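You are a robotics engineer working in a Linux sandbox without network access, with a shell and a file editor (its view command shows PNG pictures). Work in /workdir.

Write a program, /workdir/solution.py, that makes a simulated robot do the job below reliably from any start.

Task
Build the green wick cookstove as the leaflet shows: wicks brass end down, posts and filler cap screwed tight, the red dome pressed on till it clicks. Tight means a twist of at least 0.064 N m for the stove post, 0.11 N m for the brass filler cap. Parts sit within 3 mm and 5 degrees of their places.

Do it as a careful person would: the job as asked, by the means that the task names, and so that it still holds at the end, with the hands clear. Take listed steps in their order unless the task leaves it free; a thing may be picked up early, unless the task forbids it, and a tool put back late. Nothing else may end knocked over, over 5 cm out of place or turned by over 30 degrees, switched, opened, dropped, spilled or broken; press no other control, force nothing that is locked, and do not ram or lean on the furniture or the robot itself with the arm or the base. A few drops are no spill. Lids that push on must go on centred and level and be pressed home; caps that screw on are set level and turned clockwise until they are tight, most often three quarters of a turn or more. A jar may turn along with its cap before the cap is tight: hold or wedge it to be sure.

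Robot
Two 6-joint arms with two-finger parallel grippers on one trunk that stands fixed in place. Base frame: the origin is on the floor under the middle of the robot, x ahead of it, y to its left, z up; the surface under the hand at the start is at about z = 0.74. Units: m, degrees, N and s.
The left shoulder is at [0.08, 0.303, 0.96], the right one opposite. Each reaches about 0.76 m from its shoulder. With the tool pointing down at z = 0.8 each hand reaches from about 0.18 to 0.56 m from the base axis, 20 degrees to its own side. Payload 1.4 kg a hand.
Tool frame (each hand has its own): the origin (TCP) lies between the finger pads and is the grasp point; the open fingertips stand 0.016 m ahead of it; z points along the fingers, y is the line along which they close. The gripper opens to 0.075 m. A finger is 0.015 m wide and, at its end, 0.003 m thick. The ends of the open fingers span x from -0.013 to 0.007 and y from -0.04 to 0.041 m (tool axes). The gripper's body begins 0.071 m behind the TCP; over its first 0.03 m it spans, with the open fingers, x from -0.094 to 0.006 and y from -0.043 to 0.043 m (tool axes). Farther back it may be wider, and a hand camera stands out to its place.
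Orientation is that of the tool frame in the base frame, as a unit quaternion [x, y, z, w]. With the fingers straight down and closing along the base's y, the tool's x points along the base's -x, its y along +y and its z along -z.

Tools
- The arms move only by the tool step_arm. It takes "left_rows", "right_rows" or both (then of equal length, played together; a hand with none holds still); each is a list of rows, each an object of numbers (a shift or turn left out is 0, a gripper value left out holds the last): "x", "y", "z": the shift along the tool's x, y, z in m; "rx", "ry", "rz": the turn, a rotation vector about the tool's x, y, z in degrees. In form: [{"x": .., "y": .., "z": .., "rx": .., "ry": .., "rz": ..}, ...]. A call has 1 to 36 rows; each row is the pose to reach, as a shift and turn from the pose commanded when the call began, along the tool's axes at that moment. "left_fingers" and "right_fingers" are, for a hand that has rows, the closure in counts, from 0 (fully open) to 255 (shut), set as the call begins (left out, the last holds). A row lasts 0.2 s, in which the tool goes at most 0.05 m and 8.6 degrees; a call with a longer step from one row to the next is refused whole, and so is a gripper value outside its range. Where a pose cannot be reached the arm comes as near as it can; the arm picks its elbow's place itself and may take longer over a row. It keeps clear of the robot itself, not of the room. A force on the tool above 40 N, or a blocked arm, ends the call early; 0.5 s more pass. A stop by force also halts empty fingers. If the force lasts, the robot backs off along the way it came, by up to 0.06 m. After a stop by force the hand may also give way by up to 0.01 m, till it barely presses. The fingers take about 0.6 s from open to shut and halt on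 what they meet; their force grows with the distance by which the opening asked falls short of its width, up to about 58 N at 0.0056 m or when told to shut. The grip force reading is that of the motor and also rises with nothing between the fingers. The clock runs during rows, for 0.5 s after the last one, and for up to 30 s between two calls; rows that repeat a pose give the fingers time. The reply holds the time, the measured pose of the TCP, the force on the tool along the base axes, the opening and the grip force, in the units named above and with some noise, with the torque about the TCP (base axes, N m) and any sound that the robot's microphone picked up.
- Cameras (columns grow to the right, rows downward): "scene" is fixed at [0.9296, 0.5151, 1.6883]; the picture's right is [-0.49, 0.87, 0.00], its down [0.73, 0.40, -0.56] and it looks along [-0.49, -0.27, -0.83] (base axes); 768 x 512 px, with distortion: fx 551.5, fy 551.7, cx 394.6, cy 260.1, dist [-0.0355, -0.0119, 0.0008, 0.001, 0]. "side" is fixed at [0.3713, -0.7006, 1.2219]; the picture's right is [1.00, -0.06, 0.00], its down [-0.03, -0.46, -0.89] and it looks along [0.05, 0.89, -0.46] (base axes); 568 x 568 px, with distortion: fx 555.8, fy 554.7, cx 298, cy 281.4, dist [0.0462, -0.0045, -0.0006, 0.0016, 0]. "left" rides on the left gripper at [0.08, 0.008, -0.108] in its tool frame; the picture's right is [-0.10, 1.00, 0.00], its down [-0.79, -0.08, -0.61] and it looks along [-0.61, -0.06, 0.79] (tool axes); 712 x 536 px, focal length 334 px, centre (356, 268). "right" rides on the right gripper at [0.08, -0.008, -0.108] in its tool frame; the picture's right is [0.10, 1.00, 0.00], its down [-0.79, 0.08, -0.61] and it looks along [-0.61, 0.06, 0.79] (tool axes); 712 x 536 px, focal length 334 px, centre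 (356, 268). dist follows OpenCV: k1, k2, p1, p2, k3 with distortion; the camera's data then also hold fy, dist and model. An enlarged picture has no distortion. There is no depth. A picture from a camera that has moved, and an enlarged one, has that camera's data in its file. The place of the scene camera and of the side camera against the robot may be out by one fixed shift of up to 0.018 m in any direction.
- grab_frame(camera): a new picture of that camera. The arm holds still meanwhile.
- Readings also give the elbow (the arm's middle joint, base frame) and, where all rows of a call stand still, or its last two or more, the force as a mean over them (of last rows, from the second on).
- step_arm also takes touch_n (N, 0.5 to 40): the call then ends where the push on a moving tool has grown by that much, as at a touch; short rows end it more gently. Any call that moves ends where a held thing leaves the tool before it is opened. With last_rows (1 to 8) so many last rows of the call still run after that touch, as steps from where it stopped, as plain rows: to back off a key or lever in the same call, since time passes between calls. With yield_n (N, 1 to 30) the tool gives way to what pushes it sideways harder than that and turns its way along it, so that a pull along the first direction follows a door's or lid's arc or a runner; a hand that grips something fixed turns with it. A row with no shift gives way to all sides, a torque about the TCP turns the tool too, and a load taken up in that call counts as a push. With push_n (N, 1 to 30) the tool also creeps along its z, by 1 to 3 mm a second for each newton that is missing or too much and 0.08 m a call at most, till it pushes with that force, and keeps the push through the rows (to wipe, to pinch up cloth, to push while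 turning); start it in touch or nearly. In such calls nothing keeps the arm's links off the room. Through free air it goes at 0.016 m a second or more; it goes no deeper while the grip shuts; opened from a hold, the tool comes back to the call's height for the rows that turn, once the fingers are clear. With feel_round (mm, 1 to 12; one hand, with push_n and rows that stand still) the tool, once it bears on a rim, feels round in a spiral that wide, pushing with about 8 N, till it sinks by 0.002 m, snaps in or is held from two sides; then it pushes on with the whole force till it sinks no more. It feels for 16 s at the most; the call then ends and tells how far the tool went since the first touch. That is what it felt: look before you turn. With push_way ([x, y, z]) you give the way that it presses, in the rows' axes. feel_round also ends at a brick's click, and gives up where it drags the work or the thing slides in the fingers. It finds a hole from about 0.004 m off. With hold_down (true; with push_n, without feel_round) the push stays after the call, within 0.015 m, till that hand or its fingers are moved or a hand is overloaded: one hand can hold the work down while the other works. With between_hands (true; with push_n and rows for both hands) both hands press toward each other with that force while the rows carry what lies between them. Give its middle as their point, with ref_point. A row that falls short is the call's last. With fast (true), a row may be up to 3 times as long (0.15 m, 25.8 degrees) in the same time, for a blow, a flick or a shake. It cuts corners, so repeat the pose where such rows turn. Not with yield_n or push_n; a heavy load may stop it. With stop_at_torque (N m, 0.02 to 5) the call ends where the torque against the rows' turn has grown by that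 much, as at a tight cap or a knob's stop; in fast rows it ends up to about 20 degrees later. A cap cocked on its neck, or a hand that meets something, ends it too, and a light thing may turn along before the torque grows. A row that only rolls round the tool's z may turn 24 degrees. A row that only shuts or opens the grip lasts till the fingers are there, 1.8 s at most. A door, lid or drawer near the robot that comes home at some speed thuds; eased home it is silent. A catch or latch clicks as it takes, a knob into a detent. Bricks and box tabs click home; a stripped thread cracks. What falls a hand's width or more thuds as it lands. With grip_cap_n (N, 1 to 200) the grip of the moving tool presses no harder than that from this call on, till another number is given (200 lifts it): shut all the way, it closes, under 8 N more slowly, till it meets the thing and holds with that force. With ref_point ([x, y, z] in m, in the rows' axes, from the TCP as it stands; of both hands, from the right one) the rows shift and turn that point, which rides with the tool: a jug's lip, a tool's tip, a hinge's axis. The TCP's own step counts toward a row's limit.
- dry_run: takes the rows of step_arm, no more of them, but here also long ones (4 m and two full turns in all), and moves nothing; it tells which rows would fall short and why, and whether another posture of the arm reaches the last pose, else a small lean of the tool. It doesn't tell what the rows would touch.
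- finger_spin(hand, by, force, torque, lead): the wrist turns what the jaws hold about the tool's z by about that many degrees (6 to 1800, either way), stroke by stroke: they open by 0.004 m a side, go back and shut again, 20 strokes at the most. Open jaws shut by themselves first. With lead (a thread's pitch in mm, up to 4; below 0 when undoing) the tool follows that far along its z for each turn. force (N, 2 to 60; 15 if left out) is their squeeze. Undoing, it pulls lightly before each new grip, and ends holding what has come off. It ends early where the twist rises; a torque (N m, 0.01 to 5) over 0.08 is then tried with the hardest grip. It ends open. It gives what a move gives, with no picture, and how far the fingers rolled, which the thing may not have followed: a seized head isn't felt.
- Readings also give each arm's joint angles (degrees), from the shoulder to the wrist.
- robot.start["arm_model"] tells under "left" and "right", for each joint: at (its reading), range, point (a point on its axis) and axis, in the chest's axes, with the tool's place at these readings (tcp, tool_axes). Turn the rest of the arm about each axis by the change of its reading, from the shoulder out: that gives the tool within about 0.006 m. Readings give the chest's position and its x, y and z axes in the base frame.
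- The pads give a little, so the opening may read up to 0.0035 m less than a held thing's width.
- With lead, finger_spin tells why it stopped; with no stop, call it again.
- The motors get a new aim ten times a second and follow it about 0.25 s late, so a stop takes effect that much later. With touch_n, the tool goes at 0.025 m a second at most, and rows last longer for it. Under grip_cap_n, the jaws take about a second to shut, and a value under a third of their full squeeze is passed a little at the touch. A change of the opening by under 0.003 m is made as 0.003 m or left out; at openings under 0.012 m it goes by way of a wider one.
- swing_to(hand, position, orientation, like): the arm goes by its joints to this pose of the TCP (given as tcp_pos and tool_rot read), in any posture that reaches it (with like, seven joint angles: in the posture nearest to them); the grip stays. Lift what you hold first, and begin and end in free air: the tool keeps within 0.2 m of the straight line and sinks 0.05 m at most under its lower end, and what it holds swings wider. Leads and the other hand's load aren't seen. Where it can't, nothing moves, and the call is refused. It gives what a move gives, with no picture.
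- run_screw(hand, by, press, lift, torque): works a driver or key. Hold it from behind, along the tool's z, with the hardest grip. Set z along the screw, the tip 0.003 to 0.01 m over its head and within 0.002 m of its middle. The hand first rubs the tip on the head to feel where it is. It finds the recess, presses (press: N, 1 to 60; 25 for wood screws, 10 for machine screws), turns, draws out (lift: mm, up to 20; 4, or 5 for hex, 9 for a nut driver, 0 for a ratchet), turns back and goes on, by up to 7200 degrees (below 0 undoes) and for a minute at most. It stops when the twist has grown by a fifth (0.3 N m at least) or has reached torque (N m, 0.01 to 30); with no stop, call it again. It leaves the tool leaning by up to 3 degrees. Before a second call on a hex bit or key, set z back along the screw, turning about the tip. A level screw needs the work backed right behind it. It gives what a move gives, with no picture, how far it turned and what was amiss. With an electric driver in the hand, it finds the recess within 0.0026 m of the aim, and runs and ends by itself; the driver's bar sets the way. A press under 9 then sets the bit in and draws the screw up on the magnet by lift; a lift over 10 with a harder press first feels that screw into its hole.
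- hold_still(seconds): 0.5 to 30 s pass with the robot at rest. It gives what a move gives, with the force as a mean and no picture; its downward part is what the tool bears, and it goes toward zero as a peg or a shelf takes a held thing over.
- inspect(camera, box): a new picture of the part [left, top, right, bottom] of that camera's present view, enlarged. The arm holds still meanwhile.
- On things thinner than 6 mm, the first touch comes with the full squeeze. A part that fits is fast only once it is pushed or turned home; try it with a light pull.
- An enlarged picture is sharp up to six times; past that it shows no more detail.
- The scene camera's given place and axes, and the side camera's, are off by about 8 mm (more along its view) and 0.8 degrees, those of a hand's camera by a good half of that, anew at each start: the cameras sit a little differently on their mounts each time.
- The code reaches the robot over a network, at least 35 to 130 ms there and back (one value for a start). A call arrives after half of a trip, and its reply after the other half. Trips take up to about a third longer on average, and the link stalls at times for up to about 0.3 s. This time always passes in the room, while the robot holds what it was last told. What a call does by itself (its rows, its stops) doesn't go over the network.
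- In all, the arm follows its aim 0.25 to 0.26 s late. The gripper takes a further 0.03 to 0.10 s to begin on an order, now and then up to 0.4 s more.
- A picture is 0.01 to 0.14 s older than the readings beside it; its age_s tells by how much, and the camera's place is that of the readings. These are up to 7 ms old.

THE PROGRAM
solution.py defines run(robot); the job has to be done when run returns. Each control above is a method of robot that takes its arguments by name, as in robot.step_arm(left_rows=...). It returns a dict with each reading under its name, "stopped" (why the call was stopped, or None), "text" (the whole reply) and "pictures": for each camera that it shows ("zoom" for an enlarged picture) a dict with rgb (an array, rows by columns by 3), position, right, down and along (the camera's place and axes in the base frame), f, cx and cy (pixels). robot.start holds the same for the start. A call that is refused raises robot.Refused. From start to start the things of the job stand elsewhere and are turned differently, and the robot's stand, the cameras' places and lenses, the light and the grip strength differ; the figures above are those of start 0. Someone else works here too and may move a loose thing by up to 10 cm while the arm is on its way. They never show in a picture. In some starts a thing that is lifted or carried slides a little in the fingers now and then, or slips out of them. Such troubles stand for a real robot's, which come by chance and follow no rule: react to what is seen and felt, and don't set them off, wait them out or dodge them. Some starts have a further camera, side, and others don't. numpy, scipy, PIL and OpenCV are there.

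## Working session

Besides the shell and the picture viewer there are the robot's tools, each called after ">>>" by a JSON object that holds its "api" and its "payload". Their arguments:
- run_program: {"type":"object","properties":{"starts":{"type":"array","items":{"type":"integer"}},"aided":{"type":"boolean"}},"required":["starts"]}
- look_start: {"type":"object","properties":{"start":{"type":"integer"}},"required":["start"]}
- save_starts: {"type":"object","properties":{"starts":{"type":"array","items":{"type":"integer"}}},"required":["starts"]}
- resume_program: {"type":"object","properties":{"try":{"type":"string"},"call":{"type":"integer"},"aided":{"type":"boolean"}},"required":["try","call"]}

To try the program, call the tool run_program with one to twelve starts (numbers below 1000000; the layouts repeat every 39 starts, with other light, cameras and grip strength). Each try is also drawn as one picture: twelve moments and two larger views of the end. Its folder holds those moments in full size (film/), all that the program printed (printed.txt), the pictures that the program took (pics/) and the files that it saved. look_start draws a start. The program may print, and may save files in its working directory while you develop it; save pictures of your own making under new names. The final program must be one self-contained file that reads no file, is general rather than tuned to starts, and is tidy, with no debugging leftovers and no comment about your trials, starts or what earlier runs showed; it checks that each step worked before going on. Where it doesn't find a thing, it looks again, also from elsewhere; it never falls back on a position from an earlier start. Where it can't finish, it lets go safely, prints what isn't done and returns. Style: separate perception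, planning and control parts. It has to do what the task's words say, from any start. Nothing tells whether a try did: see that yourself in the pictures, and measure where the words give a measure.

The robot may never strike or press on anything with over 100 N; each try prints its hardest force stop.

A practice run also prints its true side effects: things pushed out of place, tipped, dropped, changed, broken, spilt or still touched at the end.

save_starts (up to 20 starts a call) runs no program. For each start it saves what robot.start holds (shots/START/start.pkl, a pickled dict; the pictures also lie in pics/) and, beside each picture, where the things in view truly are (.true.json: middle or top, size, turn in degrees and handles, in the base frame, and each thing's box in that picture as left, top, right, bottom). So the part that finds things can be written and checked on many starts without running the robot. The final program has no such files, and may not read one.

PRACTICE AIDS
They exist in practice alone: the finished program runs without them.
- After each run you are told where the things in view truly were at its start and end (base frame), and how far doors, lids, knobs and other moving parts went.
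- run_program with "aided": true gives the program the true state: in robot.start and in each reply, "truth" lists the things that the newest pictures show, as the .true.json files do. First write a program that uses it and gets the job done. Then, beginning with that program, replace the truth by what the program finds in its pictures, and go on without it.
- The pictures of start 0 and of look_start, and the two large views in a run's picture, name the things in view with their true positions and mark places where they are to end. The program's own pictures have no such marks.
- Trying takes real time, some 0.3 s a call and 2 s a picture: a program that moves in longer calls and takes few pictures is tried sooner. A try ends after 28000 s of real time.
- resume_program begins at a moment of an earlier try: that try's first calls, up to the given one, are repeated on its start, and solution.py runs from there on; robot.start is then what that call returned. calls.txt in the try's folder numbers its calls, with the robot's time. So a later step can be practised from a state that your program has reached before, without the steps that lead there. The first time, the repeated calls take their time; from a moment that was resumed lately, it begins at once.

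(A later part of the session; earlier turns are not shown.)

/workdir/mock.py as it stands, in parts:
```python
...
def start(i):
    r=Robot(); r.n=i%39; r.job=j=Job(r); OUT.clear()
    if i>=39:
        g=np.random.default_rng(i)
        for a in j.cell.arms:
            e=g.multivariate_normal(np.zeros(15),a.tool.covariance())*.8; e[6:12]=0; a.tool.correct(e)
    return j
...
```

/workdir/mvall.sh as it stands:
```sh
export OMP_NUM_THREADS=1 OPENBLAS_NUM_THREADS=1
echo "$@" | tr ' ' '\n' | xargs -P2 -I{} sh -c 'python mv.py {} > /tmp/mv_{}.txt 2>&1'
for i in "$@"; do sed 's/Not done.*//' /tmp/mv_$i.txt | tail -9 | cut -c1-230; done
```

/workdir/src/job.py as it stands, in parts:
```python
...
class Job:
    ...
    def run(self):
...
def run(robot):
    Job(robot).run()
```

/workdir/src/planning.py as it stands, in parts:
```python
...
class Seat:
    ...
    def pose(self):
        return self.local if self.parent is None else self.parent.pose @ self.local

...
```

View /workdir/runs/045_start709/film.png

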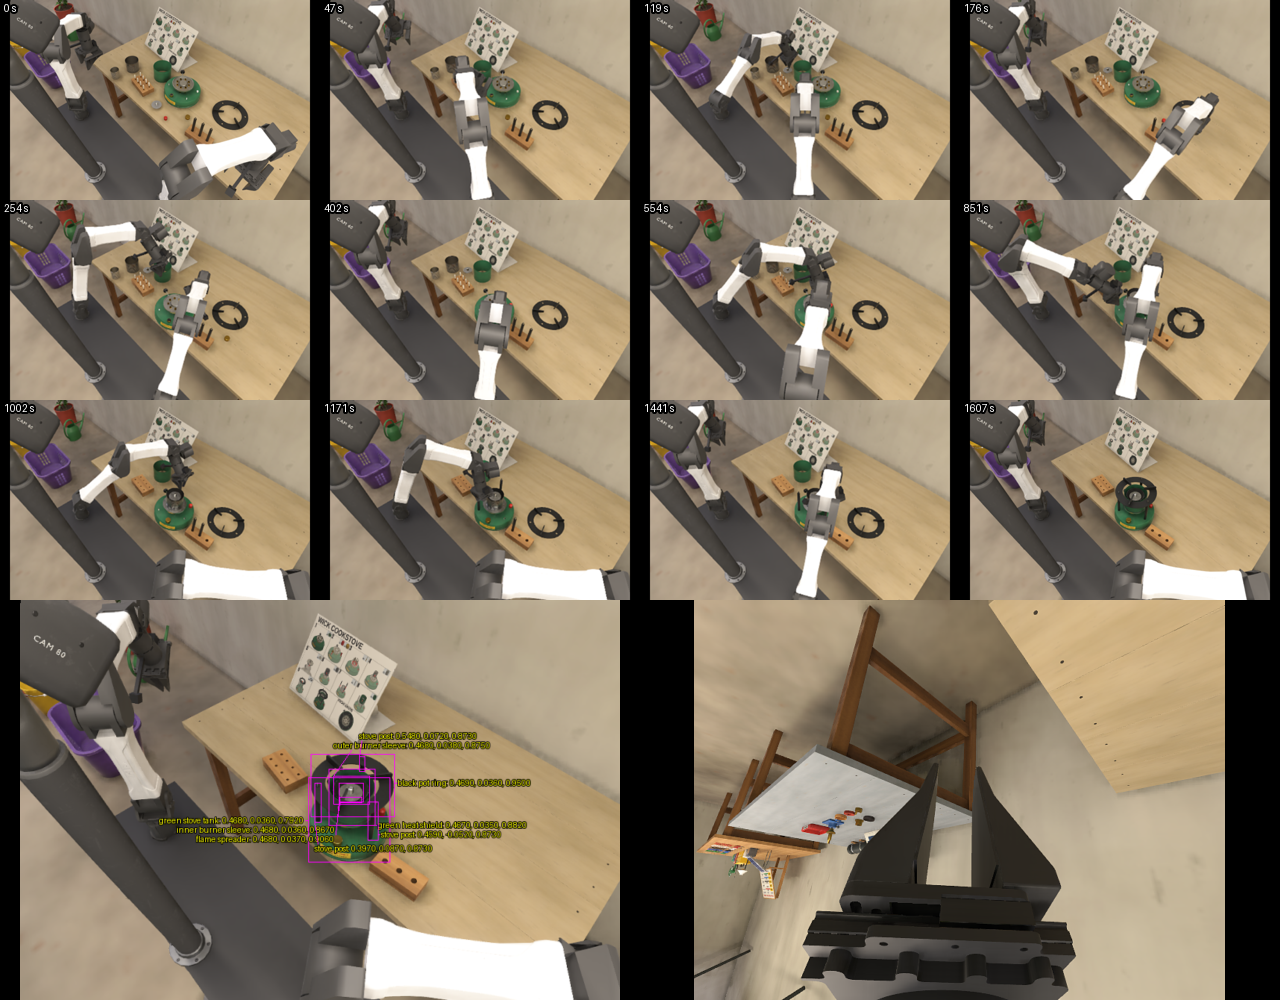

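View /workdir/runs/045_start451/film.png

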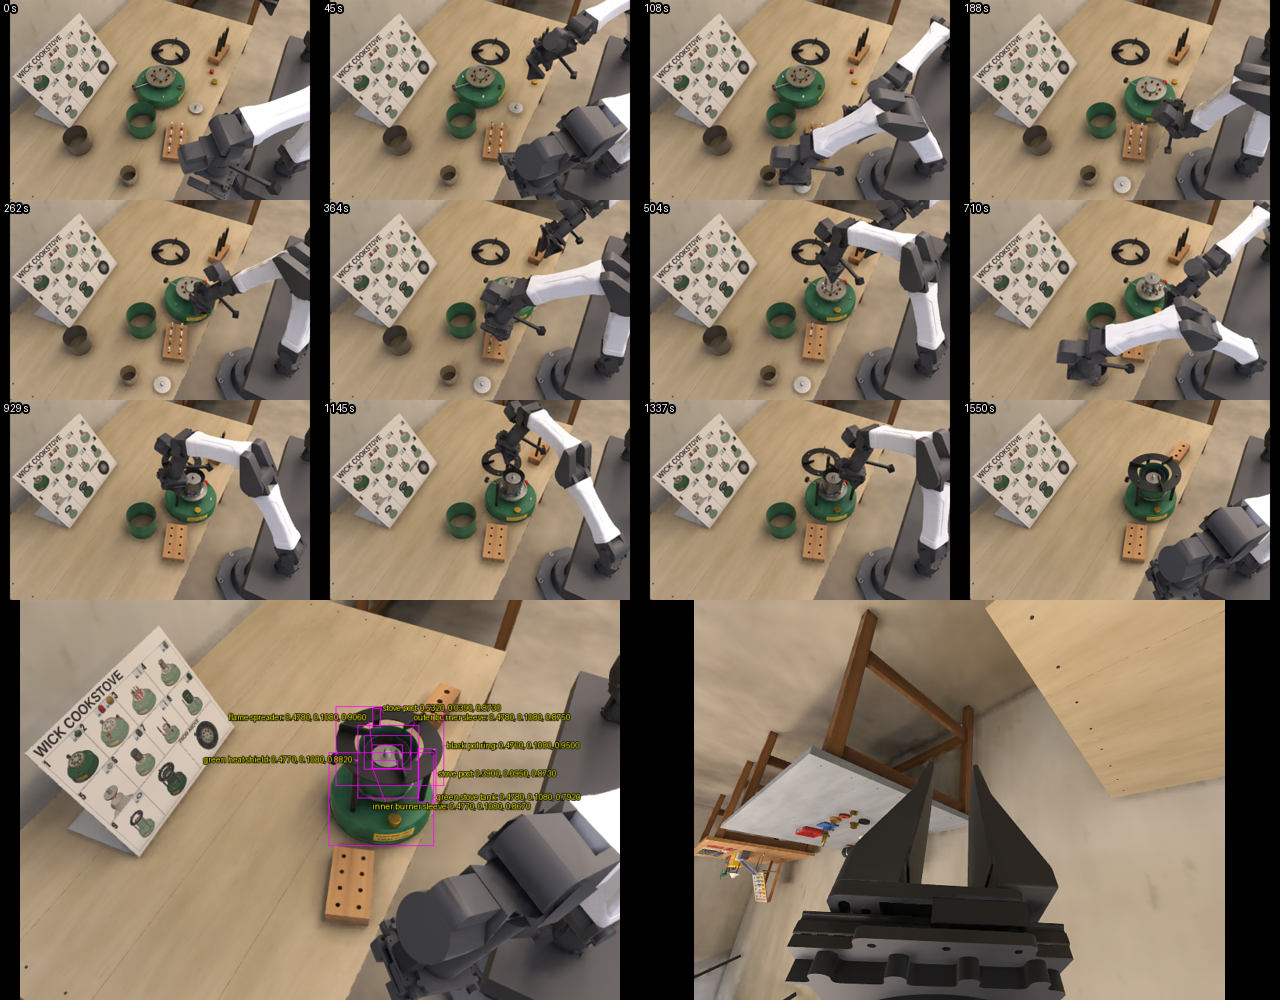

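```bash
cat /tmp/all_a.txt | cut -c1-200; echo; cat /tmp/all_b.txt | cut -c1-170; ls /tmp/mv_4*.txt | wc -l
```

```text
1000 (25) done 18 tank 465 100 -90 in 87 tow t23p23  stage sdp lean spL16/L16 doR24/R24 caR24 wi20 iL20 oL40 poR20/L24/R40/R20 shL24 riL40 twist 39/115 29/120 14/120 14/120 calls 717 pics 259 1043s cp
1001 (26) done 18 tank 431 124 -114 in 110 tow t19p27  stage sdc lean spL16/L16 doR16/R24 caL24/L24 wi20 iL16 oL40 poL32/L28/R20 shL36 riL32 twist 34/90 14/120 19/120 14/120 calls 725 pics 261 1042s c
1002 (27) done 18 tank 455 143 -110 in 131 tow t19p23  stage cr lean caL20/L20 doR32 wi20 iL16 spL16 oL28 poL24/L24/L16 shL36 riR16/L24 twist 39/120 14/120 19/120 14/120 calls 703 pics 249 1021s cpu 6
1003 (28) done 18 tank 430 55 -90 in 146 tow t19  stage dc lean doL24/R20 caL16/L20 wi20 iL16 spL16 oL28 poL32/L24/R16 shL24 riR24 twist 34/90 24/120 14/120 14/120 calls 685 pics 247 994s cpu 80
1004 (29) done 18 tank 433 57 -109 in 106 tow t19  stage dc lean doL24/R20 caR16/R24 wi20 iL16 spL16 oL24 poR32/L28/R16 shL24 riR40 twist 39/120 14/120 29/110 14/120 calls 691 pics 250 1004s cpu 79
1005 (30) done 18 tank 416 64 -93 in 157 tow t27  stage s lean spL20/L20 doR20 caL20 wi20 iL16 oL20 poL32/L24/R16 shL20 riR24 twist 19/30 14/120 14/120 14/120 calls 731 pics 255 1013s cpu 96
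1006 (31) done 18 tank 524 159 -1 in 87 tow t31t27p43p27 HANDOVER stage sdspp lean spL20/L20 doR36/L24 caR32 wi24 iL40 oL72/L24 poR32/L20/R32/L32/R32 shL40 riR44 twist 14/55 14/120 34/70 14/120 calls 
1007 (32) done 18 tank 415 39 -56 in 133 tow t23  stage dc lean doR16/R24 caL16/L24 wi20 iL16 spL16 oL36 poL32/R16/R16 shL24 riR20 twist 14/45 14/120 14/120 14/120 calls 719 pics 259 1025s cpu 76
1008 (33) done 18 tank 416 5 -108 in 148 tow t19  stage  lean doR20 caL20 wi20 iL16 spL16 oL20 poR24/R24/R16 shL24 riR24 twist 14/35 24/120 14/120 14/120 calls 696 pics 242 983s cpu 56
1009 (34) done 18 tank 482 229 -101 in 105 tow t19p47p27p23  stage sss lean spL20/L20 doR40 caL32 wi20 iL20 shL28/L28 oL68/L20 poL28/L24/L20 riL28 twist 39/120 14/120 29/110 14/120 calls 761 pics 263 
1010 (35) done 18 tank 480 31 -147 in 93 tow t27  stage s lean spL20/L20 doR20 caL24 wi24 iL20 oL36 poR44/R28/R16 shL32 riR28 twist 39/120 14/120 34/115 14/120 calls 677 pics 237 991s cpu 63
1011 (36) done 18 tank 415 12 -131 in 141 tow t19  stage s lean spL16/L16 doR8 caL20 wi20 iL16 oL20 poR28/R20/R16 shL24 riR16 twist 39/120 14/120 14/120 14/120 calls 654 pics 236 952s cpu 63
1012 (37) done 18 tank 442 61 -60 in 163 tow t27  stage c lean caL16/L24 doL24 wi20 iL16 spL16 oL24 poL24/L16/R16 shL28 riR20 twist 24/35 19/120 14/120 14/120 calls 716 pics 255 1012s cpu 64
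1013 (38) done 18 tank 438 90 -88 in 103 tow t23p19  stage sdcs lean spL20/L20 doR20/R24 caR16/L20 wi20 iL16 oL60/L20 poR40/R32/R16 shL20 riR44 twist 39/115 19/120 14/120 14/120 calls 742 pics 268 107
1014 (0) done 18 tank 426 69 -65 in 142 tow t23  stage dc lean doR16/R24 caL16/L20 wi20 iL16 spL16 oL24 poL28/L20/R16 shL24 riR20 twist 39/95 14/120 14/120 14/120 calls 675 pics 250 984s cpu 68
1015 (1) done 18 tank 420 -18 -100 in 138 tow t27  stage c lean caL16/L20 doR24 wi20 iL20 spL20 oL28 poR24/R20/R16 shL28 riR16 twist 24/45 24/120 14/120 14/120 calls 703 pics 248 1016s cpu 66
1016 (2) done 18 tank 481 52 -80 in 97 tow t27  stage dc lean doR16/R24 caL16/L20 wi24 iL40 spL20 oL28 poL40/R32/R20 shL40 riR28 twist 39/120 44/120 14/120 14/120 calls 689 pics 249 1028s cpu 64
1017 (3) done 18 tank 446 38 -155 in 99 tow t35  stage dc lean doL16/L24 caL20/L24 wi20 iL16 spL16 oL44 poR40/R20/R16 shL28 riR20 twist 39/115 14/120 14/120 14/120 calls 682 pics 248 1007s cpu 67
1018 (4) done 18 tank 435 30 -129 in 95 tow t23  stage s lean spL16/L16 doR24 caR24 wi20 iL16 oL24 poR32/R24/R16 shL28 riR20 twist 39/120 14/120 24/120 14/120 calls 656 pics 238 967s cpu 66
1019 (5) done 18 tank 416 71 -103 in 140 tow t23  stage sr lean spR16/R24 doR20 caL20 wi16 iL16 oL20 poR32/R32/R16 shL20 riR12/L28 twist 24/50 19/120 14/120 14/120 calls 716 pics 255 1017s cpu 68
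1020 (6) done 18 tank 444 155 145 in 114 tow t19  stage sdcr lean spL20/L20 doL16/L20 caL16/L12 wi16 iL16 oL28 poL20/L20/L16 shL28 riR32/L28 twist 14/60 19/120 14/120 14/120 calls 754 pics 273 1096s c
1021 (7) done 18 tank 473 111 -91 in 102 tow t23p43p15  stage sdcpr lean spL20/L24 doR16/R28 caR20/R24 wi20 iL16 oL24 poR20/L28/R44/R20 shL28 riR36/R48 twist 39/120 34/105 14/120 14/120 calls 785 pics
1022 (8) done 18 tank 498 82 -124 in 71 tow t27p27  stage sdcss lean spL16/L20 doL16/L20 caL20/L20 wi24 iL24 oL52/L24 poL44/L36/R20 shL52/L32 riR44 twist 39/120 14/120 49/90 14/120 calls 790 pics 281 
1023 (9) done 18 tank 469 32 -148 in 94 tow t27  stage s lean spL20/L24 doR20 caR24 wi28 iL24 oL32 poR44/R24/R16 shL36 riR24 twist 39/120 19/120 24/120 14/120 calls 680 pics 238 1028s cpu 60
1024 (10) done 18 tank 427 97 -180 in 143 tow t19  stage c lean caL20/L24 doR20 wi20 iL16 spL16 oL24 poL36/R24/R20 shL20 riR28 twist 29/60 14/120 14/120 14/120 calls 682 pics 245 990s cpu 63
1025 (11) done 18 tank 414 55 -96 in 127 tow t27  stage s lean spR16/R20 doR24 caL20 wi20 iL16 oL20 poR32/R28/R16 shL24 riR36 twist 19/30 19/120 14/120 14/120 calls 732 pics 255 1023s cpu 68
1026 (12) done 18 tank 446 50 -76 in 115 tow t27  stage sd lean spR16/R24 doR12/R28 caL24 wi20 iL16 oL28 poL32/R24/R16 shL36 riR28 twist 39/120 24/120 14/120 14/120 calls 698 pics 243 1035s cpu 97
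1027 (13) done 18 tank 473 106 -128 in 91 tow t23  stage scsp lean spR20/L28 caR16/L20 doR36 wi20 iL16 oL48/L20 poR20/L16/R36/R20 shL40 riR36 twist 39/120 14/120 29/90 14/120 calls 755 pics 271 1081s 
1028 (14) done 18 tank 503 106 -166 in 78 tow t23t23t23p27  stage dcs lean doL20/L24 caL16/L24 wi24 iL20 spL20 oL52/L24 poL36/R32/L24 shL44 riR32 twist 44/110 24/120 29/110 14/120 calls 767 pics 264 1
1029 (15) done 18 tank 417 27 -170 in 139 tow t19  stage dc lean doL16/L20 caR16/R28 wi20 iL16 spL16 oL28 poL32/R16/R16 shL24 riR16 twist 44/120 14/120 14/120 14/120 calls 667 pics 248 997s cpu 75
1030 (16) done 18 tank 521 55 -77 in 82 tow t27p27p19  stage sdcp lean spL24/L24 doR20/R32 caL16/L24 wi28 iL24 oL44 poR20/L36/R36/R20 shL36 riR32 twist 39/120 44/90 14/120 19/120 calls 783 pics 276 11
1031 (17) done 18 tank 415 32 -66 in 146 tow t23  stage dc lean doR16/R12 caR16/R20 wi20 iL16 spR20 oL32 poL32/R20/R16 shL24 riR16 twist 14/30 14/120 14/120 14/120 calls 766 pics 266 1071s cpu 70
1032 (18) done 18 tank 445 70 148 in 113 tow t15  stage sdc lean spL16/L16 doR24/R24 caL16/L12 wi20 iL16 oL24 poL36/L28/R16 shL24 riR28 twist 14/55 24/120 14/120 14/120 calls 732 pics 263 1042s cpu 78
1033 (19) done 18 tank 447 59 -157 in 112 tow t27  stage s lean spL16/L16 doR16 caL28 wi20 iL16 oL20 poR44/R20/R20 shL32 riR24 twist 39/110 14/120 14/115 14/120 calls 673 pics 238 985s cpu 72
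1034 (20) done 18 tank 417 54 59 in 132 tow t23  stage sdc lean spR16/R20 doR16/L24 caR16/R24 wi20 iL16 oL20 poR36/R20/R16 shL24 riR24 twist 14/55 14/120 14/120 14/120 calls 741 pics 265 1063s cpu 78
1035 (21) done 18 tank 518 138 -107 in 91 tow t23p51p31p51  stage sspsr lean spL24/L24 doR32 caL24 wi24 iL20 oL48/L24 poR28/L16/L40/R28 shL48/L32 riR40/L40 twist 39/120 14/120 34/50 14/120 calls 833 p
1036 (22) done 18 tank 475 108 -145 in 95 tow t35p27  stage ssp lean spL16/L16 doR20 caL20 wi20 iL20 oL72/L20 poR24/L16/R32/R24 shL24 riR32 twist 39/115 14/120 24/95 14/120 calls 729 pics 261 1054s cp
1037 (23) done 18 tank 424 46 -167 in 102 tow t23  stage sds lean spL16/L16 doR16/R16 caL20 wi20 iL16 oL52/L20 poR40/R20/R16 shL24 riR20 twist 39/105 14/120 14/120 14/120 calls 695 pics 256 1018s cpu 
      5 x ARMS left -7.2
1038 (24) done 18 tank 446 -31 -119 in 101 tow t27  stage dc lean doL16/L28 caL16/L20 wi28 iL20 spR20 oL28 poR24/R24/R16 shL36 riR20 twist 39/120 14/120 24/120 14/120 calls 694 pics 248 1025s cpu 80

MOVED tank (427 97)->(482 102) at part 5
400 (10) done 18 tank 438 107 -167 in 154 tow t19t23  stage c lean caL20/L24 doR20 wi20 iL16 spL16 oL24 poL36/R24/L20 shL20 riR32 twist 39/80 14/120 14/120 14/120 calls 6
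      3 x HIT left -3.9 [ 0.414 -0.096  0.754]
      1 x TROUBLE moved
MOVED wick block (393 293)->(415 339) at part 2
401 (11) done 18 tank 414 55 -96 in 127 tow t27  stage s lean spR16/R20 doR24/R24/R24 caL20 wi20 iL16 oL20 poR32/R28/R16 shL24 riR36 twist 19/30 19/120 14/120 14/120 call
      6 x HIT right -5.3 [ 0.294 -0.037  0.751]
      2 x TROUBLE the red dome cannot be put down as it is held
      1 x TROUBLE moved
MOVED tank (446 50)->(529 22) at part 3
402 (12) done 18 tank 440 85 -64 in 108 tow t27t23  stage sd lean spR16/R28 doR12/R28 caL24 wi32 iL16 oL28 poL32/R24/R20 shL36 riR28 twist 39/120 14/120 14/120 14/120 cal
      6 x HIT right -4.5 [ 0.368 -0.29   0.75 ]
      2 x HIT left -1.8 [0.355 0.028 0.809]
      1 x TROUBLE moved
      1 x TROUBLE the wick cannot be put down as it is held
MOVED post block (418 -185)->(484 -192) at part 13
403 (13) done 18 tank 473 106 -128 in 91 tow t23p19  stage scsp lean spR20/L28 caR16/L20 doR36 wi20 iL16 oL48/L20 poR20/R20/L16/R36/R20 shL40 riR36 twist 39/120 14/120 29
      12 x HIT right -3.2 [0.453 0.02  0.808]
      1 x TROUBLE moved
MOVED tank (503 106)->(578 86) at part 2
404 (14) done 18 tank 506 112 -167 in 81 tow t23t23t23t23p27  stage dcs lean doL20/L24 caL16/L24 wi36 iL20 spL20 oL52/L24 poL36/R32/L24 shL44 riR36 twist 44/110 24/120 34
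      8 x HIT left -3.2 [0.476 0.196 0.804]
      1 x TROUBLE moved
      1 x TROUBLE the wick cannot be put down as it is held
MOVED pot ring (586 -201)->(531 -191) at part 17
405 (15) done 18 tank 417 27 -170 in 139 tow t19  stage dc lean doL16/L20 caR16/R28 wi20 iL20 spL16 oL28 poL36/R16/R16 shL28 riR16/R16 twist 44/120 14/120 14/120 14/120 c
      7 x HIT left -2.4 [ 0.359 -0.041  0.812]
      1 x TROUBLE moved
MOVED heat shield (683 366)->(696 296) at part 16
406 (16) done 18 tank 521 55 -77 in 82 tow t31p35  stage sdcsp lean spL28/L28 doR20/R36 caL20/L24 wi36 iL28 oL52/L36 poR24/L44/R36/R24 shL44/L48 riR36 twist 39/115 44/55 
      1 x TROUBLE moved
MOVED outer sleeve (610 526)->(609 463) at part 12
407 (17) done 18 tank 415 32 -66 in 146 tow t23  stage dc lean doR16/R24 caR16/R20 wi20 iL16 spR20 oL32/L28 poL32/R20/R16 shL24 riR16 twist 14/30 14/120 14/120 14/120 cal
      2 x HIT right -1.3 [ 0.364 -0.317  0.752]
      1 x TROUBLE moved
MOVED tank (445 70)->(489 124) at part 4
408 (18) done 18 tank 435 69 -139 in 103 tow t15t23  stage sdc lean spL16/L16 doR24/R24 caL16/L12 wi20 iL16 oL24 poL36/R24/R16 shL24 riR20 twist 14/55 14/120 29/120 14/12
      2 x HIT right -1.4 [ 0.408 -0.283  0.749]
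      3 x HIT left -4.9 [0.397 0.459 0.751]
      1 x TROUBLE moved
MOVED wick block (425 272)->(394 332) at part 2
409 (19) done 18 tank 447 59 -157 in 112 tow t27  stage sp lean spL16/L16 doR16 caL28 wi20 iL16 oL20 poR20/L20/R24/R20 shL28 riR24 twist 39/110 14/120 24/120 14/120 calls
      1 x TROUBLE moved
MOVED tank (417 54)->(476 55) at part 6
410 (20) done 18 tank 423 50 17 in 138 tow t23t19  stage sdc lean spR16/R20 doR16/L24 caR16/R24 wi16 iL16 oL20 poR32/R28/R16 shL24 riR36 twist 14/55 24/120 14/120 14/120 
      1 x TROUBLE moved
MOVED post block (463 -147)->(451 -71) at part 13
411 (21) done 18 tank 518 138 -107 in 91 tow t23p51p31p51p23  stage sspsr lean spL24/L24 doR32 caL24 wi24 iL20 oL48/L24 poR28/R28/L16/L36/L20 shL48/L32 riR32/L36 twist 39
      7 x HIT right -2.2 [0.531 0.046 0.805]
      1 x TROUBLE moved
MOVED tank (475 108)->(541 53) at part 2
412 (22) done 18 tank 476 92 -173 in 96 tow t35t23  stage ssp lean spL16/L16 doR20/R20 caL20 wi32 iL20 oL72/L20 poR28/L20/R28/R24 shL28 riR40 twist 39/115 19/120 14/120 2
      13 x HIT right -4.4 [ 0.454 -0.106  0.747]
      1 x TROUBLE the red dome cannot be put down as it is held
      3 x HIT left -2.9 [0.416 0.183 0.807]
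      1 x TROUBLE moved
      1 x TROUBLE the wick cannot be put down as it is held
MOVED pot ring (611 -286)->(543 -230) at part 17
413 (23) done 18 tank 424 46 -167 in 102 tow t23  stage sds lean spL16/L16 doR16/R16 caL20 wi20 iL16 oL56/L20 poR40/R16/R16 shL24 riR16/R16 twist 39/105 14/120 14/120 14/
      7 x HIT right -1.7 [ 0.347 -0.016  0.811]
      1 x TROUBLE moved
MOVED heat shield (668 277)->(601 287) at part 16
414 (24) done 18 tank 446 -31 -119 in 101 tow t27  stage dc lean doL16/L28 caL16/L20 wi28 iL20 spR20 oL28 poR24/R20/R16 shL36/L32 riR20 twist 39/120 14/120 19/120 14/120 
      11 x HIT left -2.6 [ 0.439 -0.129  0.821]
      1 x TROUBLE moved
MOVED outer sleeve (675 458)->(619 480) at part 12
415 (25) done 18 tank 465 100 -90 in 87 tow t23p23  stage sdp lean spL16/L16 doR24/R24 caR24 wi20 iL20 oL40/L28 poR20/L24/R36/R20 shL24 riL40 twist 39/115 29/120 14/120 1
      2 x HIT right -1.8 [0.361 0.107 0.813]
      1 x TROUBLE moved
MOVED tank (431 124)->(495 155) at part 2
416 (26) done 18 tank 434 114 -110 in 113 tow t19t19p23  stage sdc lean spL16/L16 doR16/R24 caL20/L20 wi20 iL16 oL40 poL28/L24/R20 shL32 riL32 twist 34/90 14/120 14/120 1
      5 x HIT right -2.0 [ 0.476 -0.178  0.748]
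      1 x TROUBLE moved
MOVED wick block (467 414)->(476 359) at part 2
417 (27) done 18 tank 455 143 -110 in 131 tow t19p23  stage cr lean caR20/L24 doR32 wi20 iL16 spL16 oL32 poL24/L24/L16 shL40 riR16/L28 twist 39/120 14/120 29/120 14/120 c
      7 x HIT right -2.2 [0.467 0.055 0.815]
      2 x HIT left -1.4 [0.366 0.175 0.803]
      1 x TROUBLE moved
MOVED tank (430 55)->(523 89) at part 8
418 (28) done 18 tank 419 51 -123 in 135 tow t19t19  stage dc lean doL24/R20 caL16/L20 wi20 iL16 spL16 oL28 poL32/R24/R16 shL24 riR20 twist 34/90 14/120 29/120 14/120 cal
      1 x TROUBLE moved
MOVED post block (359 -154)->(404 -181) at part 13
419 (29) done 18 tank 433 57 -109 in 106 tow t19  stage dc lean doL24/R20 caR16/R24 wi20 iL16 spL16 oL24 poR32/R32/R32/R16 shL24 riR40 twist 39/120 14/120 29/110 14/120 c
      2 x HIT left -2.4 [ 0.443 -0.127  0.757]
      2 x HIT right -2.5 [0.338 0.089 0.808]
      1 x TROUBLE moved
MOVED tank (416 64)->(480 6) at part 3
420 (30) done 18 tank 417 29 -142 in 158 tow t27t19  stage s lean spL20/L20 doR20 caL20 wi24 iL16 oL20 poR32/R20/R16 shL24 riR16 twist 19/30 14/120 14/120 14/120 calls 77
      3 x HIT right -1.1 [ 0.452 -0.024  0.809]
      1 x TROUBLE moved
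      1 x TROUBLE the wick cannot be put down as it is held
MOVED pot ring (745 -197)->(698 -144) at part 13
421 (31) done 18 tank 524 159 -1 in 87 tow t31t31p43p47p27 HANDOVER stage sdspp lean spL16/L20 doR36/L28 caR32 wi24 iL36 oL72/L24 poR32/L20/R32/L36/R32 shL40 riR44 twist 
      2 x HIT right -2.1 [ 0.451 -0.067  0.749]
      10 x HIT left -3.1 [0.604 0.203 0.802]
      1 x TROUBLE moved
MOVED heat shield (575 345)->(602 277) at part 16
422 (32) done 18 tank 415 39 -56 in 133 tow t23  stage dc lean doR16/R24 caL16/L24 wi20 iL16 spL16 oL40 poL36/R20/R16 shL28/L28 riR20 twist 34/75 19/120 14/120 14/120 cal
      1 x TROUBLE moved
MOVED outer sleeve (585 398)->(534 378) at part 12
423 (33) done 18 tank 416 5 -108 in 148 tow t19  stage  lean doR20 caL20 wi20 iL16 spL16 oL24/L20 poR24/R24/R16 shL28 riR24 twist 24/45 24/120 14/120 14/120 calls 682 pic
      1 x TROUBLE moved
MOVED tank (482 229)->(579 233) at part 1
424 (34) done 18 tank 493 245 -143 in 117 tow t19t23p51p27p23  stage sdss lean spL20/L20 doR36/L12 caL28 wi20 iL20 shL28/L24 oL64/L20 poL28/L24/L20 riL28 twist 39/115 14/
      3 x HIT right -4.5 [0.439 0.067 0.743]
      1 x TROUBLE moved
MOVED wick block (446 251)->(512 238) at part 2
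425 (35) done 18 tank 480 31 -147 in 93 tow t27  stage s lean spL20/L24 doR20 caR24 wi28 iL24 oL40 poR44/R24/R20 shL36 riR24 twist 39/120 24/120 29/115 14/120 calls 694 p
      1 x TROUBLE moved
MOVED tank (415 12)->(492 9) at part 13
426 (36) done 18 tank 415 8 -146 in 141 tow t19t35  stage s lean spL16/L16 doR8 caL20 wi20 iL16 oL20 poR28/R40/R16/R16 shL28 riR16 twist 39/120 19/120 14/120 14/120 calls
      1 x TROUBLE moved
      1 x TROUBLE the post cannot be put down as it is held
MOVED post block (314 -97)->(311 -159) at part 13
427 (37) done 18 tank 442 61 -60 in 163 tow t27  stage c lean caL16/L24 doL20/L20 wi20 iL16 spL16 oL28 poL20/L28/R20/R20 shL28 riR20 twist 24/35 14/120 14/120 14/120 call
      12 x HIT left -4.1 [0.33  0.17  0.753]
      1 x TROUBLE the red dome cannot be put down as it is held
      1 x TROUBLE moved
MOVED tank (438 90)->(508 62) at part 4
428 (38) done 18 tank 438 95 -141 in 103 tow t23t19p27  stage sdcs lean spL20/L20 doR20/R24 caR16/L20 wi24 iL16 oL56/L20 poL40/R28/R20 shL20 riR28 twist 44/120 14/120 19/
      3 x HIT right -4.1 [ 0.358 -0.069  0.743]
      1 x TROUBLE moved
      1 x TROUBLE the wick cannot be put down as it is held
MOVED pot ring (633 -182)->(552 -141) at part 17
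429 (0) done 18 tank 426 69 -65 in 142 tow t23  stage dc lean doR16/R24 caL16/L20 wi20 iL16 spL16 oL24 poL28/L20/R16 shL24 riR20/R20 twist 39/95 14/120 14/120 14/120 call
      2 x HIT left -2.8 [0.478 0.313 0.745]
      7 x HIT right -1.7 [0.501 0.02  0.809]
      1 x TROUBLE moved
30
```

```bash
cd /workdir && export OMP_NUM_THREADS=1 OPENBLAS_NUM_THREADS=1; for r in runs/045_start451 runs/045_start709; do echo $r; grep -n -i -E "SEATED red|click|snap|TROUBLE|HOP|Stopped" $r/printed.txt | cut -c1-200 | head; done
cat > t95.py <<'E'
import sys,traceback
sys.argv=['x']
from mock import *
import mock
class LL(list):
    def append(s,o):
        if o[0]=='ARMS': print(o,[f.name for f in traceback.extract_stack()][-12:-2],[(a.side,a.pose[:3,3].round(3),a.watching is not None) for a in j.cell.arms],len(j.done))
        list.append(s,o)
mock.OUT=LL()
j=start(1037); j.run()
E
python t95.py
```

```text
runs/045_start451
runs/045_start709
('ARMS', 'left', np.float64(-7.2)) ['line_up', 'survey_seat', 'sight', 'onlookers', 'face', 'visit', 'go', 'follow', '<genexpr>', 'play'] [('left', array([0.489, 0.105, 0.987]), False), ('right', array([0.341, 0.072, 0.98 ]), False)] 14
('ARMS', 'left', np.float64(-5.8)) ['line_up', 'survey_seat', 'sight', 'onlookers', 'face', 'visit', 'go', 'follow', '<genexpr>', 'play'] [('left', array([0.489, 0.105, 0.987]), False), ('right', array([0.341, 0.072, 0.98 ]), False)] 14
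('ARMS', 'left', np.float64(1.7)) ['line_up', 'survey_seat', 'sight', 'onlookers', 'face', 'visit', 'go', 'follow', '<genexpr>', 'play'] [('left', array([0.489, 0.105, 0.987]), False), ('right', array([0.341, 0.072, 0.98 ]), False)] 14
('ARMS', 'left', np.float64(-0.3)) ['line_up', 'survey_seat', 'sight', 'onlookers', 'face', 'visit', 'go', 'follow', '<genexpr>', 'play'] [('left', array([0.489, 0.105, 0.987]), False), ('right', array([0.341, 0.072, 0.98 ]), False)] 14
('ARMS', 'left', np.float64(3.7)) ['line_up', 'survey_seat', 'sight', 'onlookers', 'face', 'visit', 'go', 'follow', '<genexpr>', 'play'] [('left', array([0.489, 0.105, 0.987]), False), ('right', array([0.341, 0.072, 0.98 ]), False)] 14
```

```bash
cd /workdir && python rep.py 045 | grep -o -E "\|[0-9]+ red dome[^|]*" ; python rep.py 045 | grep -c -E "TROUBLE|HOP"; cat runs/045_start451/printed.txt | head -5; ls runs/045_start451; cmp solution.py bak/solution_1850.py && echo final
```

```text
|76 red dome R 0.78 20 10 -> 0.4 0.5 0.3
|61 red dome R 1.16 20 40 -> 0.6 -0.2 0.1
|141 red dome R 2.89 32 -10 -> 0.2 -0.2 0.0
0
calls.txt
ck_1049.pkl
ck_1085.pkl
ck_110.pkl
ck_207.pkl
ck_237.pkl
ck_267.pkl
ck_296.pkl
ck_30.pkl
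ck_324.pkl
ck_355.pkl
ck_384.pkl
ck_412.pkl
ck_440.pkl
ck_471.pkl
ck_500.pkl
ck_566.pkl
ck_763.pkl
ck_910.pkl
dev.txt
film
film.png
log.pkl
pics
printed.txt
solution.py
start.pkl
final
```

```bash
cd /workdir && cp bak/dev_045.py solution.py; (nohup sh -c 'sh mvall.sh $(seq 430 490) > /tmp/all_c.txt' > /dev/null 2>&1 &)
```

```text
(no output)
```

>>> {"api": "run_program", "payload": {"starts": [541,830]}}

```text
start 541: the program ran to its end; ended at 1675 s after 1170 calls; force stops 0; side effects: none; picture: runs/046_start541/film.png
truly, at the start (base frame, m): green stove tank middle [0.587, 0.207, 0.792], turned -91.0 degrees; stove wick middle [0.457, 0.511, 0.783], turned -110.0 degrees; stove wick middle [0.444, 0.477, 0.783], turned -110.0 degrees; stove wick middle [0.432, 0.443, 0.783], turned -110.0 degrees; stove wick middle [0.42, 0.41, 0.783], turned -110.0 degrees; stove wick middle [0.494, 0.497, 0.783], turned -110.0 degrees; stove wick middle [0.482, 0.463, 0.783], turned -110.0 degrees; stove wick middle [0.47, 0.43, 0.783], turned -110.0 degrees; stove wick middle [0.457, 0.396, 0.783], turned -110.0 degrees; inner burner sleeve middle [0.447, 0.672, 0.772], turned -5.0 degrees; outer burner sleeve middle [0.765, 0.503, 0.78], turned 57.0 degrees; green heat shield middle [0.622, 0.447, 0.787], turned -93.0 degrees; flame spreader middle [0.411, 0.274, 0.754], turned -155.0 degrees; black pot ring middle [0.749, -0.063, 0.752], turned 83.0 degrees; stove post middle [0.413, -0.035, 0.826], turned -93.0 degrees; stove post middle [0.411, -0.08, 0.826], turned -93.0 degrees
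truly, at the end (base frame, m): green stove tank middle [0.486, 0.114, 0.792], turned -107.0 degrees; stove wick middle [0.483, 0.151, 0.83], turned -166.0 degrees; stove wick middle [0.511, 0.143, 0.83], turned -147.0 degrees; stove wick middle [0.523, 0.117, 0.83], turned -148.0 degrees; stove wick middle [0.515, 0.09, 0.83], turned -158.0 degrees; stove wick middle [0.458, 0.138, 0.83], turned -167.0 degrees; stove wick middle [0.449, 0.111, 0.83], turned -158.0 degrees; stove wick middle [0.463, 0.085, 0.83], turned -147.0 degrees; stove wick middle [0.49, 0.077, 0.83], turned -157.0 degrees; inner burner sleeve middle [0.487, 0.114, 0.867], turned -59.0 degrees; outer burner sleeve middle [0.488, 0.114, 0.875], turned 34.0 degrees; green heat shield middle [0.486, 0.114, 0.882], turned -141.0 degrees; flame spreader middle [0.486, 0.114, 0.906], turned -163.0 degrees; black pot ring middle [0.487, 0.114, 0.95], turned 133.0 degrees; stove post middle [0.422, 0.055, 0.873], turned -87.0 degrees; stove post middle [0.57, 0.088, 0.873], turned -47.0 degrees

start 830: the program ran to its end; ended at 1507 s after 1093 calls; force stops 0; side effects: none; picture: runs/046_start830/film.png
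truly, at the start (base frame, m): green stove tank middle [0.517, 0.04, 0.792], turned -82.0 degrees; stove wick middle [0.391, 0.35, 0.783], turned -108.0 degrees; stove wick middle [0.38, 0.316, 0.783], turned -108.0 degrees; stove wick middle [0.368, 0.282, 0.783], turned -108.0 degrees; stove wick middle [0.357, 0.248, 0.783], turned -108.0 degrees; stove wick middle [0.429, 0.338, 0.783], turned -108.0 degrees; stove wick middle [0.417, 0.303, 0.783], turned -108.0 degrees; stove wick middle [0.406, 0.269, 0.783], turned -108.0 degrees; stove wick middle [0.395, 0.235, 0.783], turned -108.0 degrees; inner burner sleeve middle [0.357, 0.437, 0.772], turned 13.0 degrees; outer burner sleeve middle [0.546, 0.426, 0.78], turned -106.0 degrees; green heat shield middle [0.595, 0.266, 0.787], turned -175.0 degrees; flame spreader middle [0.326, 0.047, 0.754], turned 58.0 degrees; black pot ring middle [0.558, -0.279, 0.752], turned -59.0 degrees; stove post middle [0.319, -0.222, 0.826], turned -87.0 degrees; stove post middle [0.321, -0.266, 0.826], turned -87.0 degrees
truly, at the end (base frame, m): green stove tank middle [0.421, 0.025, 0.792], turned -121.0 degrees; stove wick middle [0.451, 0.046, 0.83], turned -171.0 degrees; stove wick middle [0.416, -0.012, 0.83], turned -150.0 degrees; stove wick middle [0.458, 0.019, 0.83], turned -131.0 degrees; stove wick middle [0.444, -0.005, 0.83], turned -143.0 degrees; stove wick middle [0.399, 0.054, 0.83], turned -161.0 degrees; stove wick middle [0.385, 0.03, 0.83], turned -158.0 degrees; stove wick middle [0.427, 0.061, 0.83], turned -141.0 degrees; stove wick middle [0.392, 0.003, 0.83], turned -131.0 degrees; inner burner sleeve middle [0.421, 0.025, 0.867], turned -87.0 degrees; outer burner sleeve middle [0.421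, 0.024, 0.875], turned -173.0 degrees; green heat shield middle [0.422, 0.025, 0.882], turned 156.0 degrees; flame spreader middle [0.421, 0.024, 0.906], turned 48.0 degrees; black pot ring middle [0.421, 0.026, 0.95], turned -1.0 degrees; stove post middle [0.344, -0.018, 0.873], turned -60.0 degrees; stove post middle [0.423, 0.113, 0.873], turned -51.0 degrees
```

```bash
cd /workdir; cp bak/solution_1850.py solution.py; python rep.py 046 | cut -c1-420; cat runs/046_*/printed.txt | head
```

```text
== runs/046_start541 
 [32 TOW tank left [ 76. -44.] 19 [(([0.59, 0.21]), -91), (([0.48, 0.11]), -109)]] [47 FOUND AGAIN tank [483.54 113.91 740.  ] [0. 0. 1.] [485.38 113.87]] [47 TOWED [-0.91  5.58  0.    0.    0.    0.38] [0.48 0.11] -109] |47 red dome R 2.43 36 30 -> 0.3 -0.1 0.4
 |84 filler cap R 1.84 28 50 -> 0.3 4.5 0.2
 [122 TWIST filler cap left 39 0.02 120 ] -> 0.2 0.3 0.3 screwed 747 [0.26 0.36 0.29][0.04][0.01][0.01][0.16][0.19 0.22 0.32]
 |181 wick L 0.34 20 20 -> 0.2 -0.1 0.3 |211 wick L 0.33 20 19 -> 0.2 -0.1 0.3 |241 wick L 0.5 16 9 -> 0.4 -0.1 0.2 |271 wick L 0.51 16 19 -> 0.4 -0.0 0.2 |303 wick L 0.4 16 20 -> 0.4 -0.1 0.1 |333 wick L 0.33 16 30 -> 0.5 -0.0 0.1
 |362 wick L 0.4 20 19 -> 0.1 -0.1 0.1 |392 wick L 0.37 16 20 -> 0.3 -0.1 0.3 |422 inner sleeve L 0.21 20 40 ?sleL:.00 ?sleL:.03 [429 WIDE inner sleeve 0.15] [429 TROUBLE the inner sleeve has moved] |431 inner sleeve L 0.1 16 40 [433 TROUBLE the inner sleeve has moved] |435 inner sleeve L 0.1 16 40 -> 1.1 -0.3 0.4
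 |468 flame spreader L 0.15 16 -10 -> 0.3 -0.8 0.1
 [499 STAGE heat shield [0.45 0.63]] |499 heat shield L 0.6 28 30 -> 0.5 0.4 0.3
 [529 STAGE outer sleeve [0.57 0.37]] |529 outer sleeve L 8.47 68 0 -> 1.2 0.6 0.5
 |564 outer sleeve L 0.51 20 20 -> 1.7 -0.6 0.2
 [600 TOW pot ring right [-81.  47.] 51 [(([ 0.75, -0.06]), 83), (([ 0.7 , -0.06]), 70)]] [616 FOUND AGAIN pot ring [ 718.73 -100.04  740.  ] [0. 0. 1.] [716.17 -97.25]] [616 TOWED [-26.28 -32.86   0.     0.     0.   -24.3 ] [ 0.72 -0.1 ] 45] [616 TOW pot ring right [-81.  47.] 35 [(([ 0.72, -0.1 ]), 45), (([ 0.6 , -0.12]), 31)]] [632 FOUND AGAIN pot ring [ 596.18 -102.53  740.  ] [0. 0. 1.] [ 595.7  -100.67]] [632 T
 [671 TWIST post left 14 0.1 120 ] -> 0.3 -0.4 0.2 screwed 1134 [ 0.27 -0.75  0.19][0.04][][0.11 0.25 0.19][0.22 0.23 0.2 ]
 |757 post L 0.98 28 -63 [798 HOP post 0.3] -> 0.4 2.5 0.0
 [829 TWIST post left 29 0.125 70 ] -> 0.4 -0.6 0.2 screwed 1120 [ 0.35 -0.83  0.19].05][0.][0.11 0.23 0.2 ][0.09 0.27 0.22]
 |967 post L 0.08 16 -43 -> 0.4 2.4 0.1
 [1007 TWIST post left 14 0.1 120 ] -> 0.5 -0.7 0.2 screwed 1102 [ 0.47 -1.62  0.19][0.06][0.03][0.01][0.09][0.13 0.14 0.16]
 |1091 heat shield L 0.78 28 30 -> 0.9 -0.6 0.4
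 |1122 pot ring R 0.16 36 14 [1133 HANDOVER [ 0.36 -0.12  0.86] 80 46] ?posR:.40 ?posR:.47 -> 1.7 -0.6 0.2

== runs/046_start830 
 [31 STAGE flame spreader [ 0.43 -0.16]] |31 flame spreader R 0.25 16 50 -> 0.2 0.1 0.2
 [59 STAGE red dome [0.49 0.22]] |59 red dome L 0.39 16 -50 [76 HOP red dome None] [82 HOP red dome None] [87 HOP red dome None] -> 1.2 0.1 0.4
 [108 TOW tank left [ 76. -44.] 23 [(([0.52, 0.04]), -82), (([0.42, 0.02]), -126)]] [125 FOUND AGAIN tank [421.58  24.61 740.  ] [0. 0. 1.] [424.04  15.7 ]] [125 TOWED [-5.94 -1.81  0.    0.    0.    6.11] [0.42 0.02] -120] |125 red dome L 1.15 12 -20 [157 HOP red dome 1.4] -> 0.2 0.1 0.3
 |182 filler cap L 0.82 16 -30 -> 0.2 4.0 0.7
 [213 TWIST filler cap left 39 0.02 120 ] -> 0.2 0.1 0.6 screwed 775 [0.25 0.05 0.57][0.04][][0.28 0.31 0.26][0.33 0.4  0.41]
 |276 wick L 0.28 20 -8 -> 0.1 -0.1 0.4 |306 wick L 0.3 20 -9 -> 0.4 -0.0 0.1 |336 wick L 0.46 16 2 -> 0.3 -0.2 0.1 |364 wick L 0.46 16 12 -> 0.5 -0.1 0.1 |395 wick L 0.37 16 -8 -> 0.2 0.1 0.3 |423 wick L 0.31 16 -8 -> 0.4 -0.1 0.2
 |451 wick L 0.4 20 2 -> 0.4 -0.1 0.1 |481 wick L 0.34 16 2 -> 0.4 -0.1 0.2 |509 inner sleeve L 0.09 16 20 [520 TROUBLE the inner sleeve slipped out of the fingers] [524 FOUND AGAIN inner sleeve [368.11 447.69 740.  ] [0. 0. 1.] [373.29 424.83]] |524 inner sleeve L 0.08 16 30 -> 0.8 0.1 0.4
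 |552 flame spreader R 0.34 20 0 -> 0.6 -0.7 0.1
 |583 outer sleeve L 0.44 20 10 [593 WIDE outer sleeve 0.47] -> 0.7 -0.3 0.2
 |616 post R 0.74 28 13 -> 0.5 2.9 0.1
 [656 TWIST post left 14 0.1 120 ] -> 0.5 -0.4 0.1 screwed 1136 [ 0.45 -0.88  0.09]-0.01][][0.09 0.18 0.21][0.18 0.16 0.15]
 |744 post R 0.31 24 -7 [760 SLID post [ 0.    0.38 -0.22 -1.16 -1.05]] -> 0.2 2.4 0.2
 [783 TWIST post right 24 0.1 120 ] -> 0.3 -0.4 0.2 screwed 1105 [0.28 0.74 0.19]][0.05][0.05][0.01][0.1][0.12 0.22 0.3 ]
 |884 post R 0.05 16 13 [901 SLID post [ 0.   -0.07  1.07  1.07 -1.08]] -> 0.3 2.6 0.1
 [921 TWIST post left 14 0.1 120 ] -> 0.5 -0.5 0.2 screwed 1135 [ 0.48 -0.73  0.18][0.02][][0.11 0.16 0.17][0.22 0.26 0.22]
 |1016 heat shield L 0.75 24 0 [1018 TROUBLE the heat shield has moved] |1019 heat shield L 0.78 24 10 -> 1.0 -0.2 0.3
 |1055 pot ring R 1.54 32 -29 -> 0.4 -0.8 0.1
```

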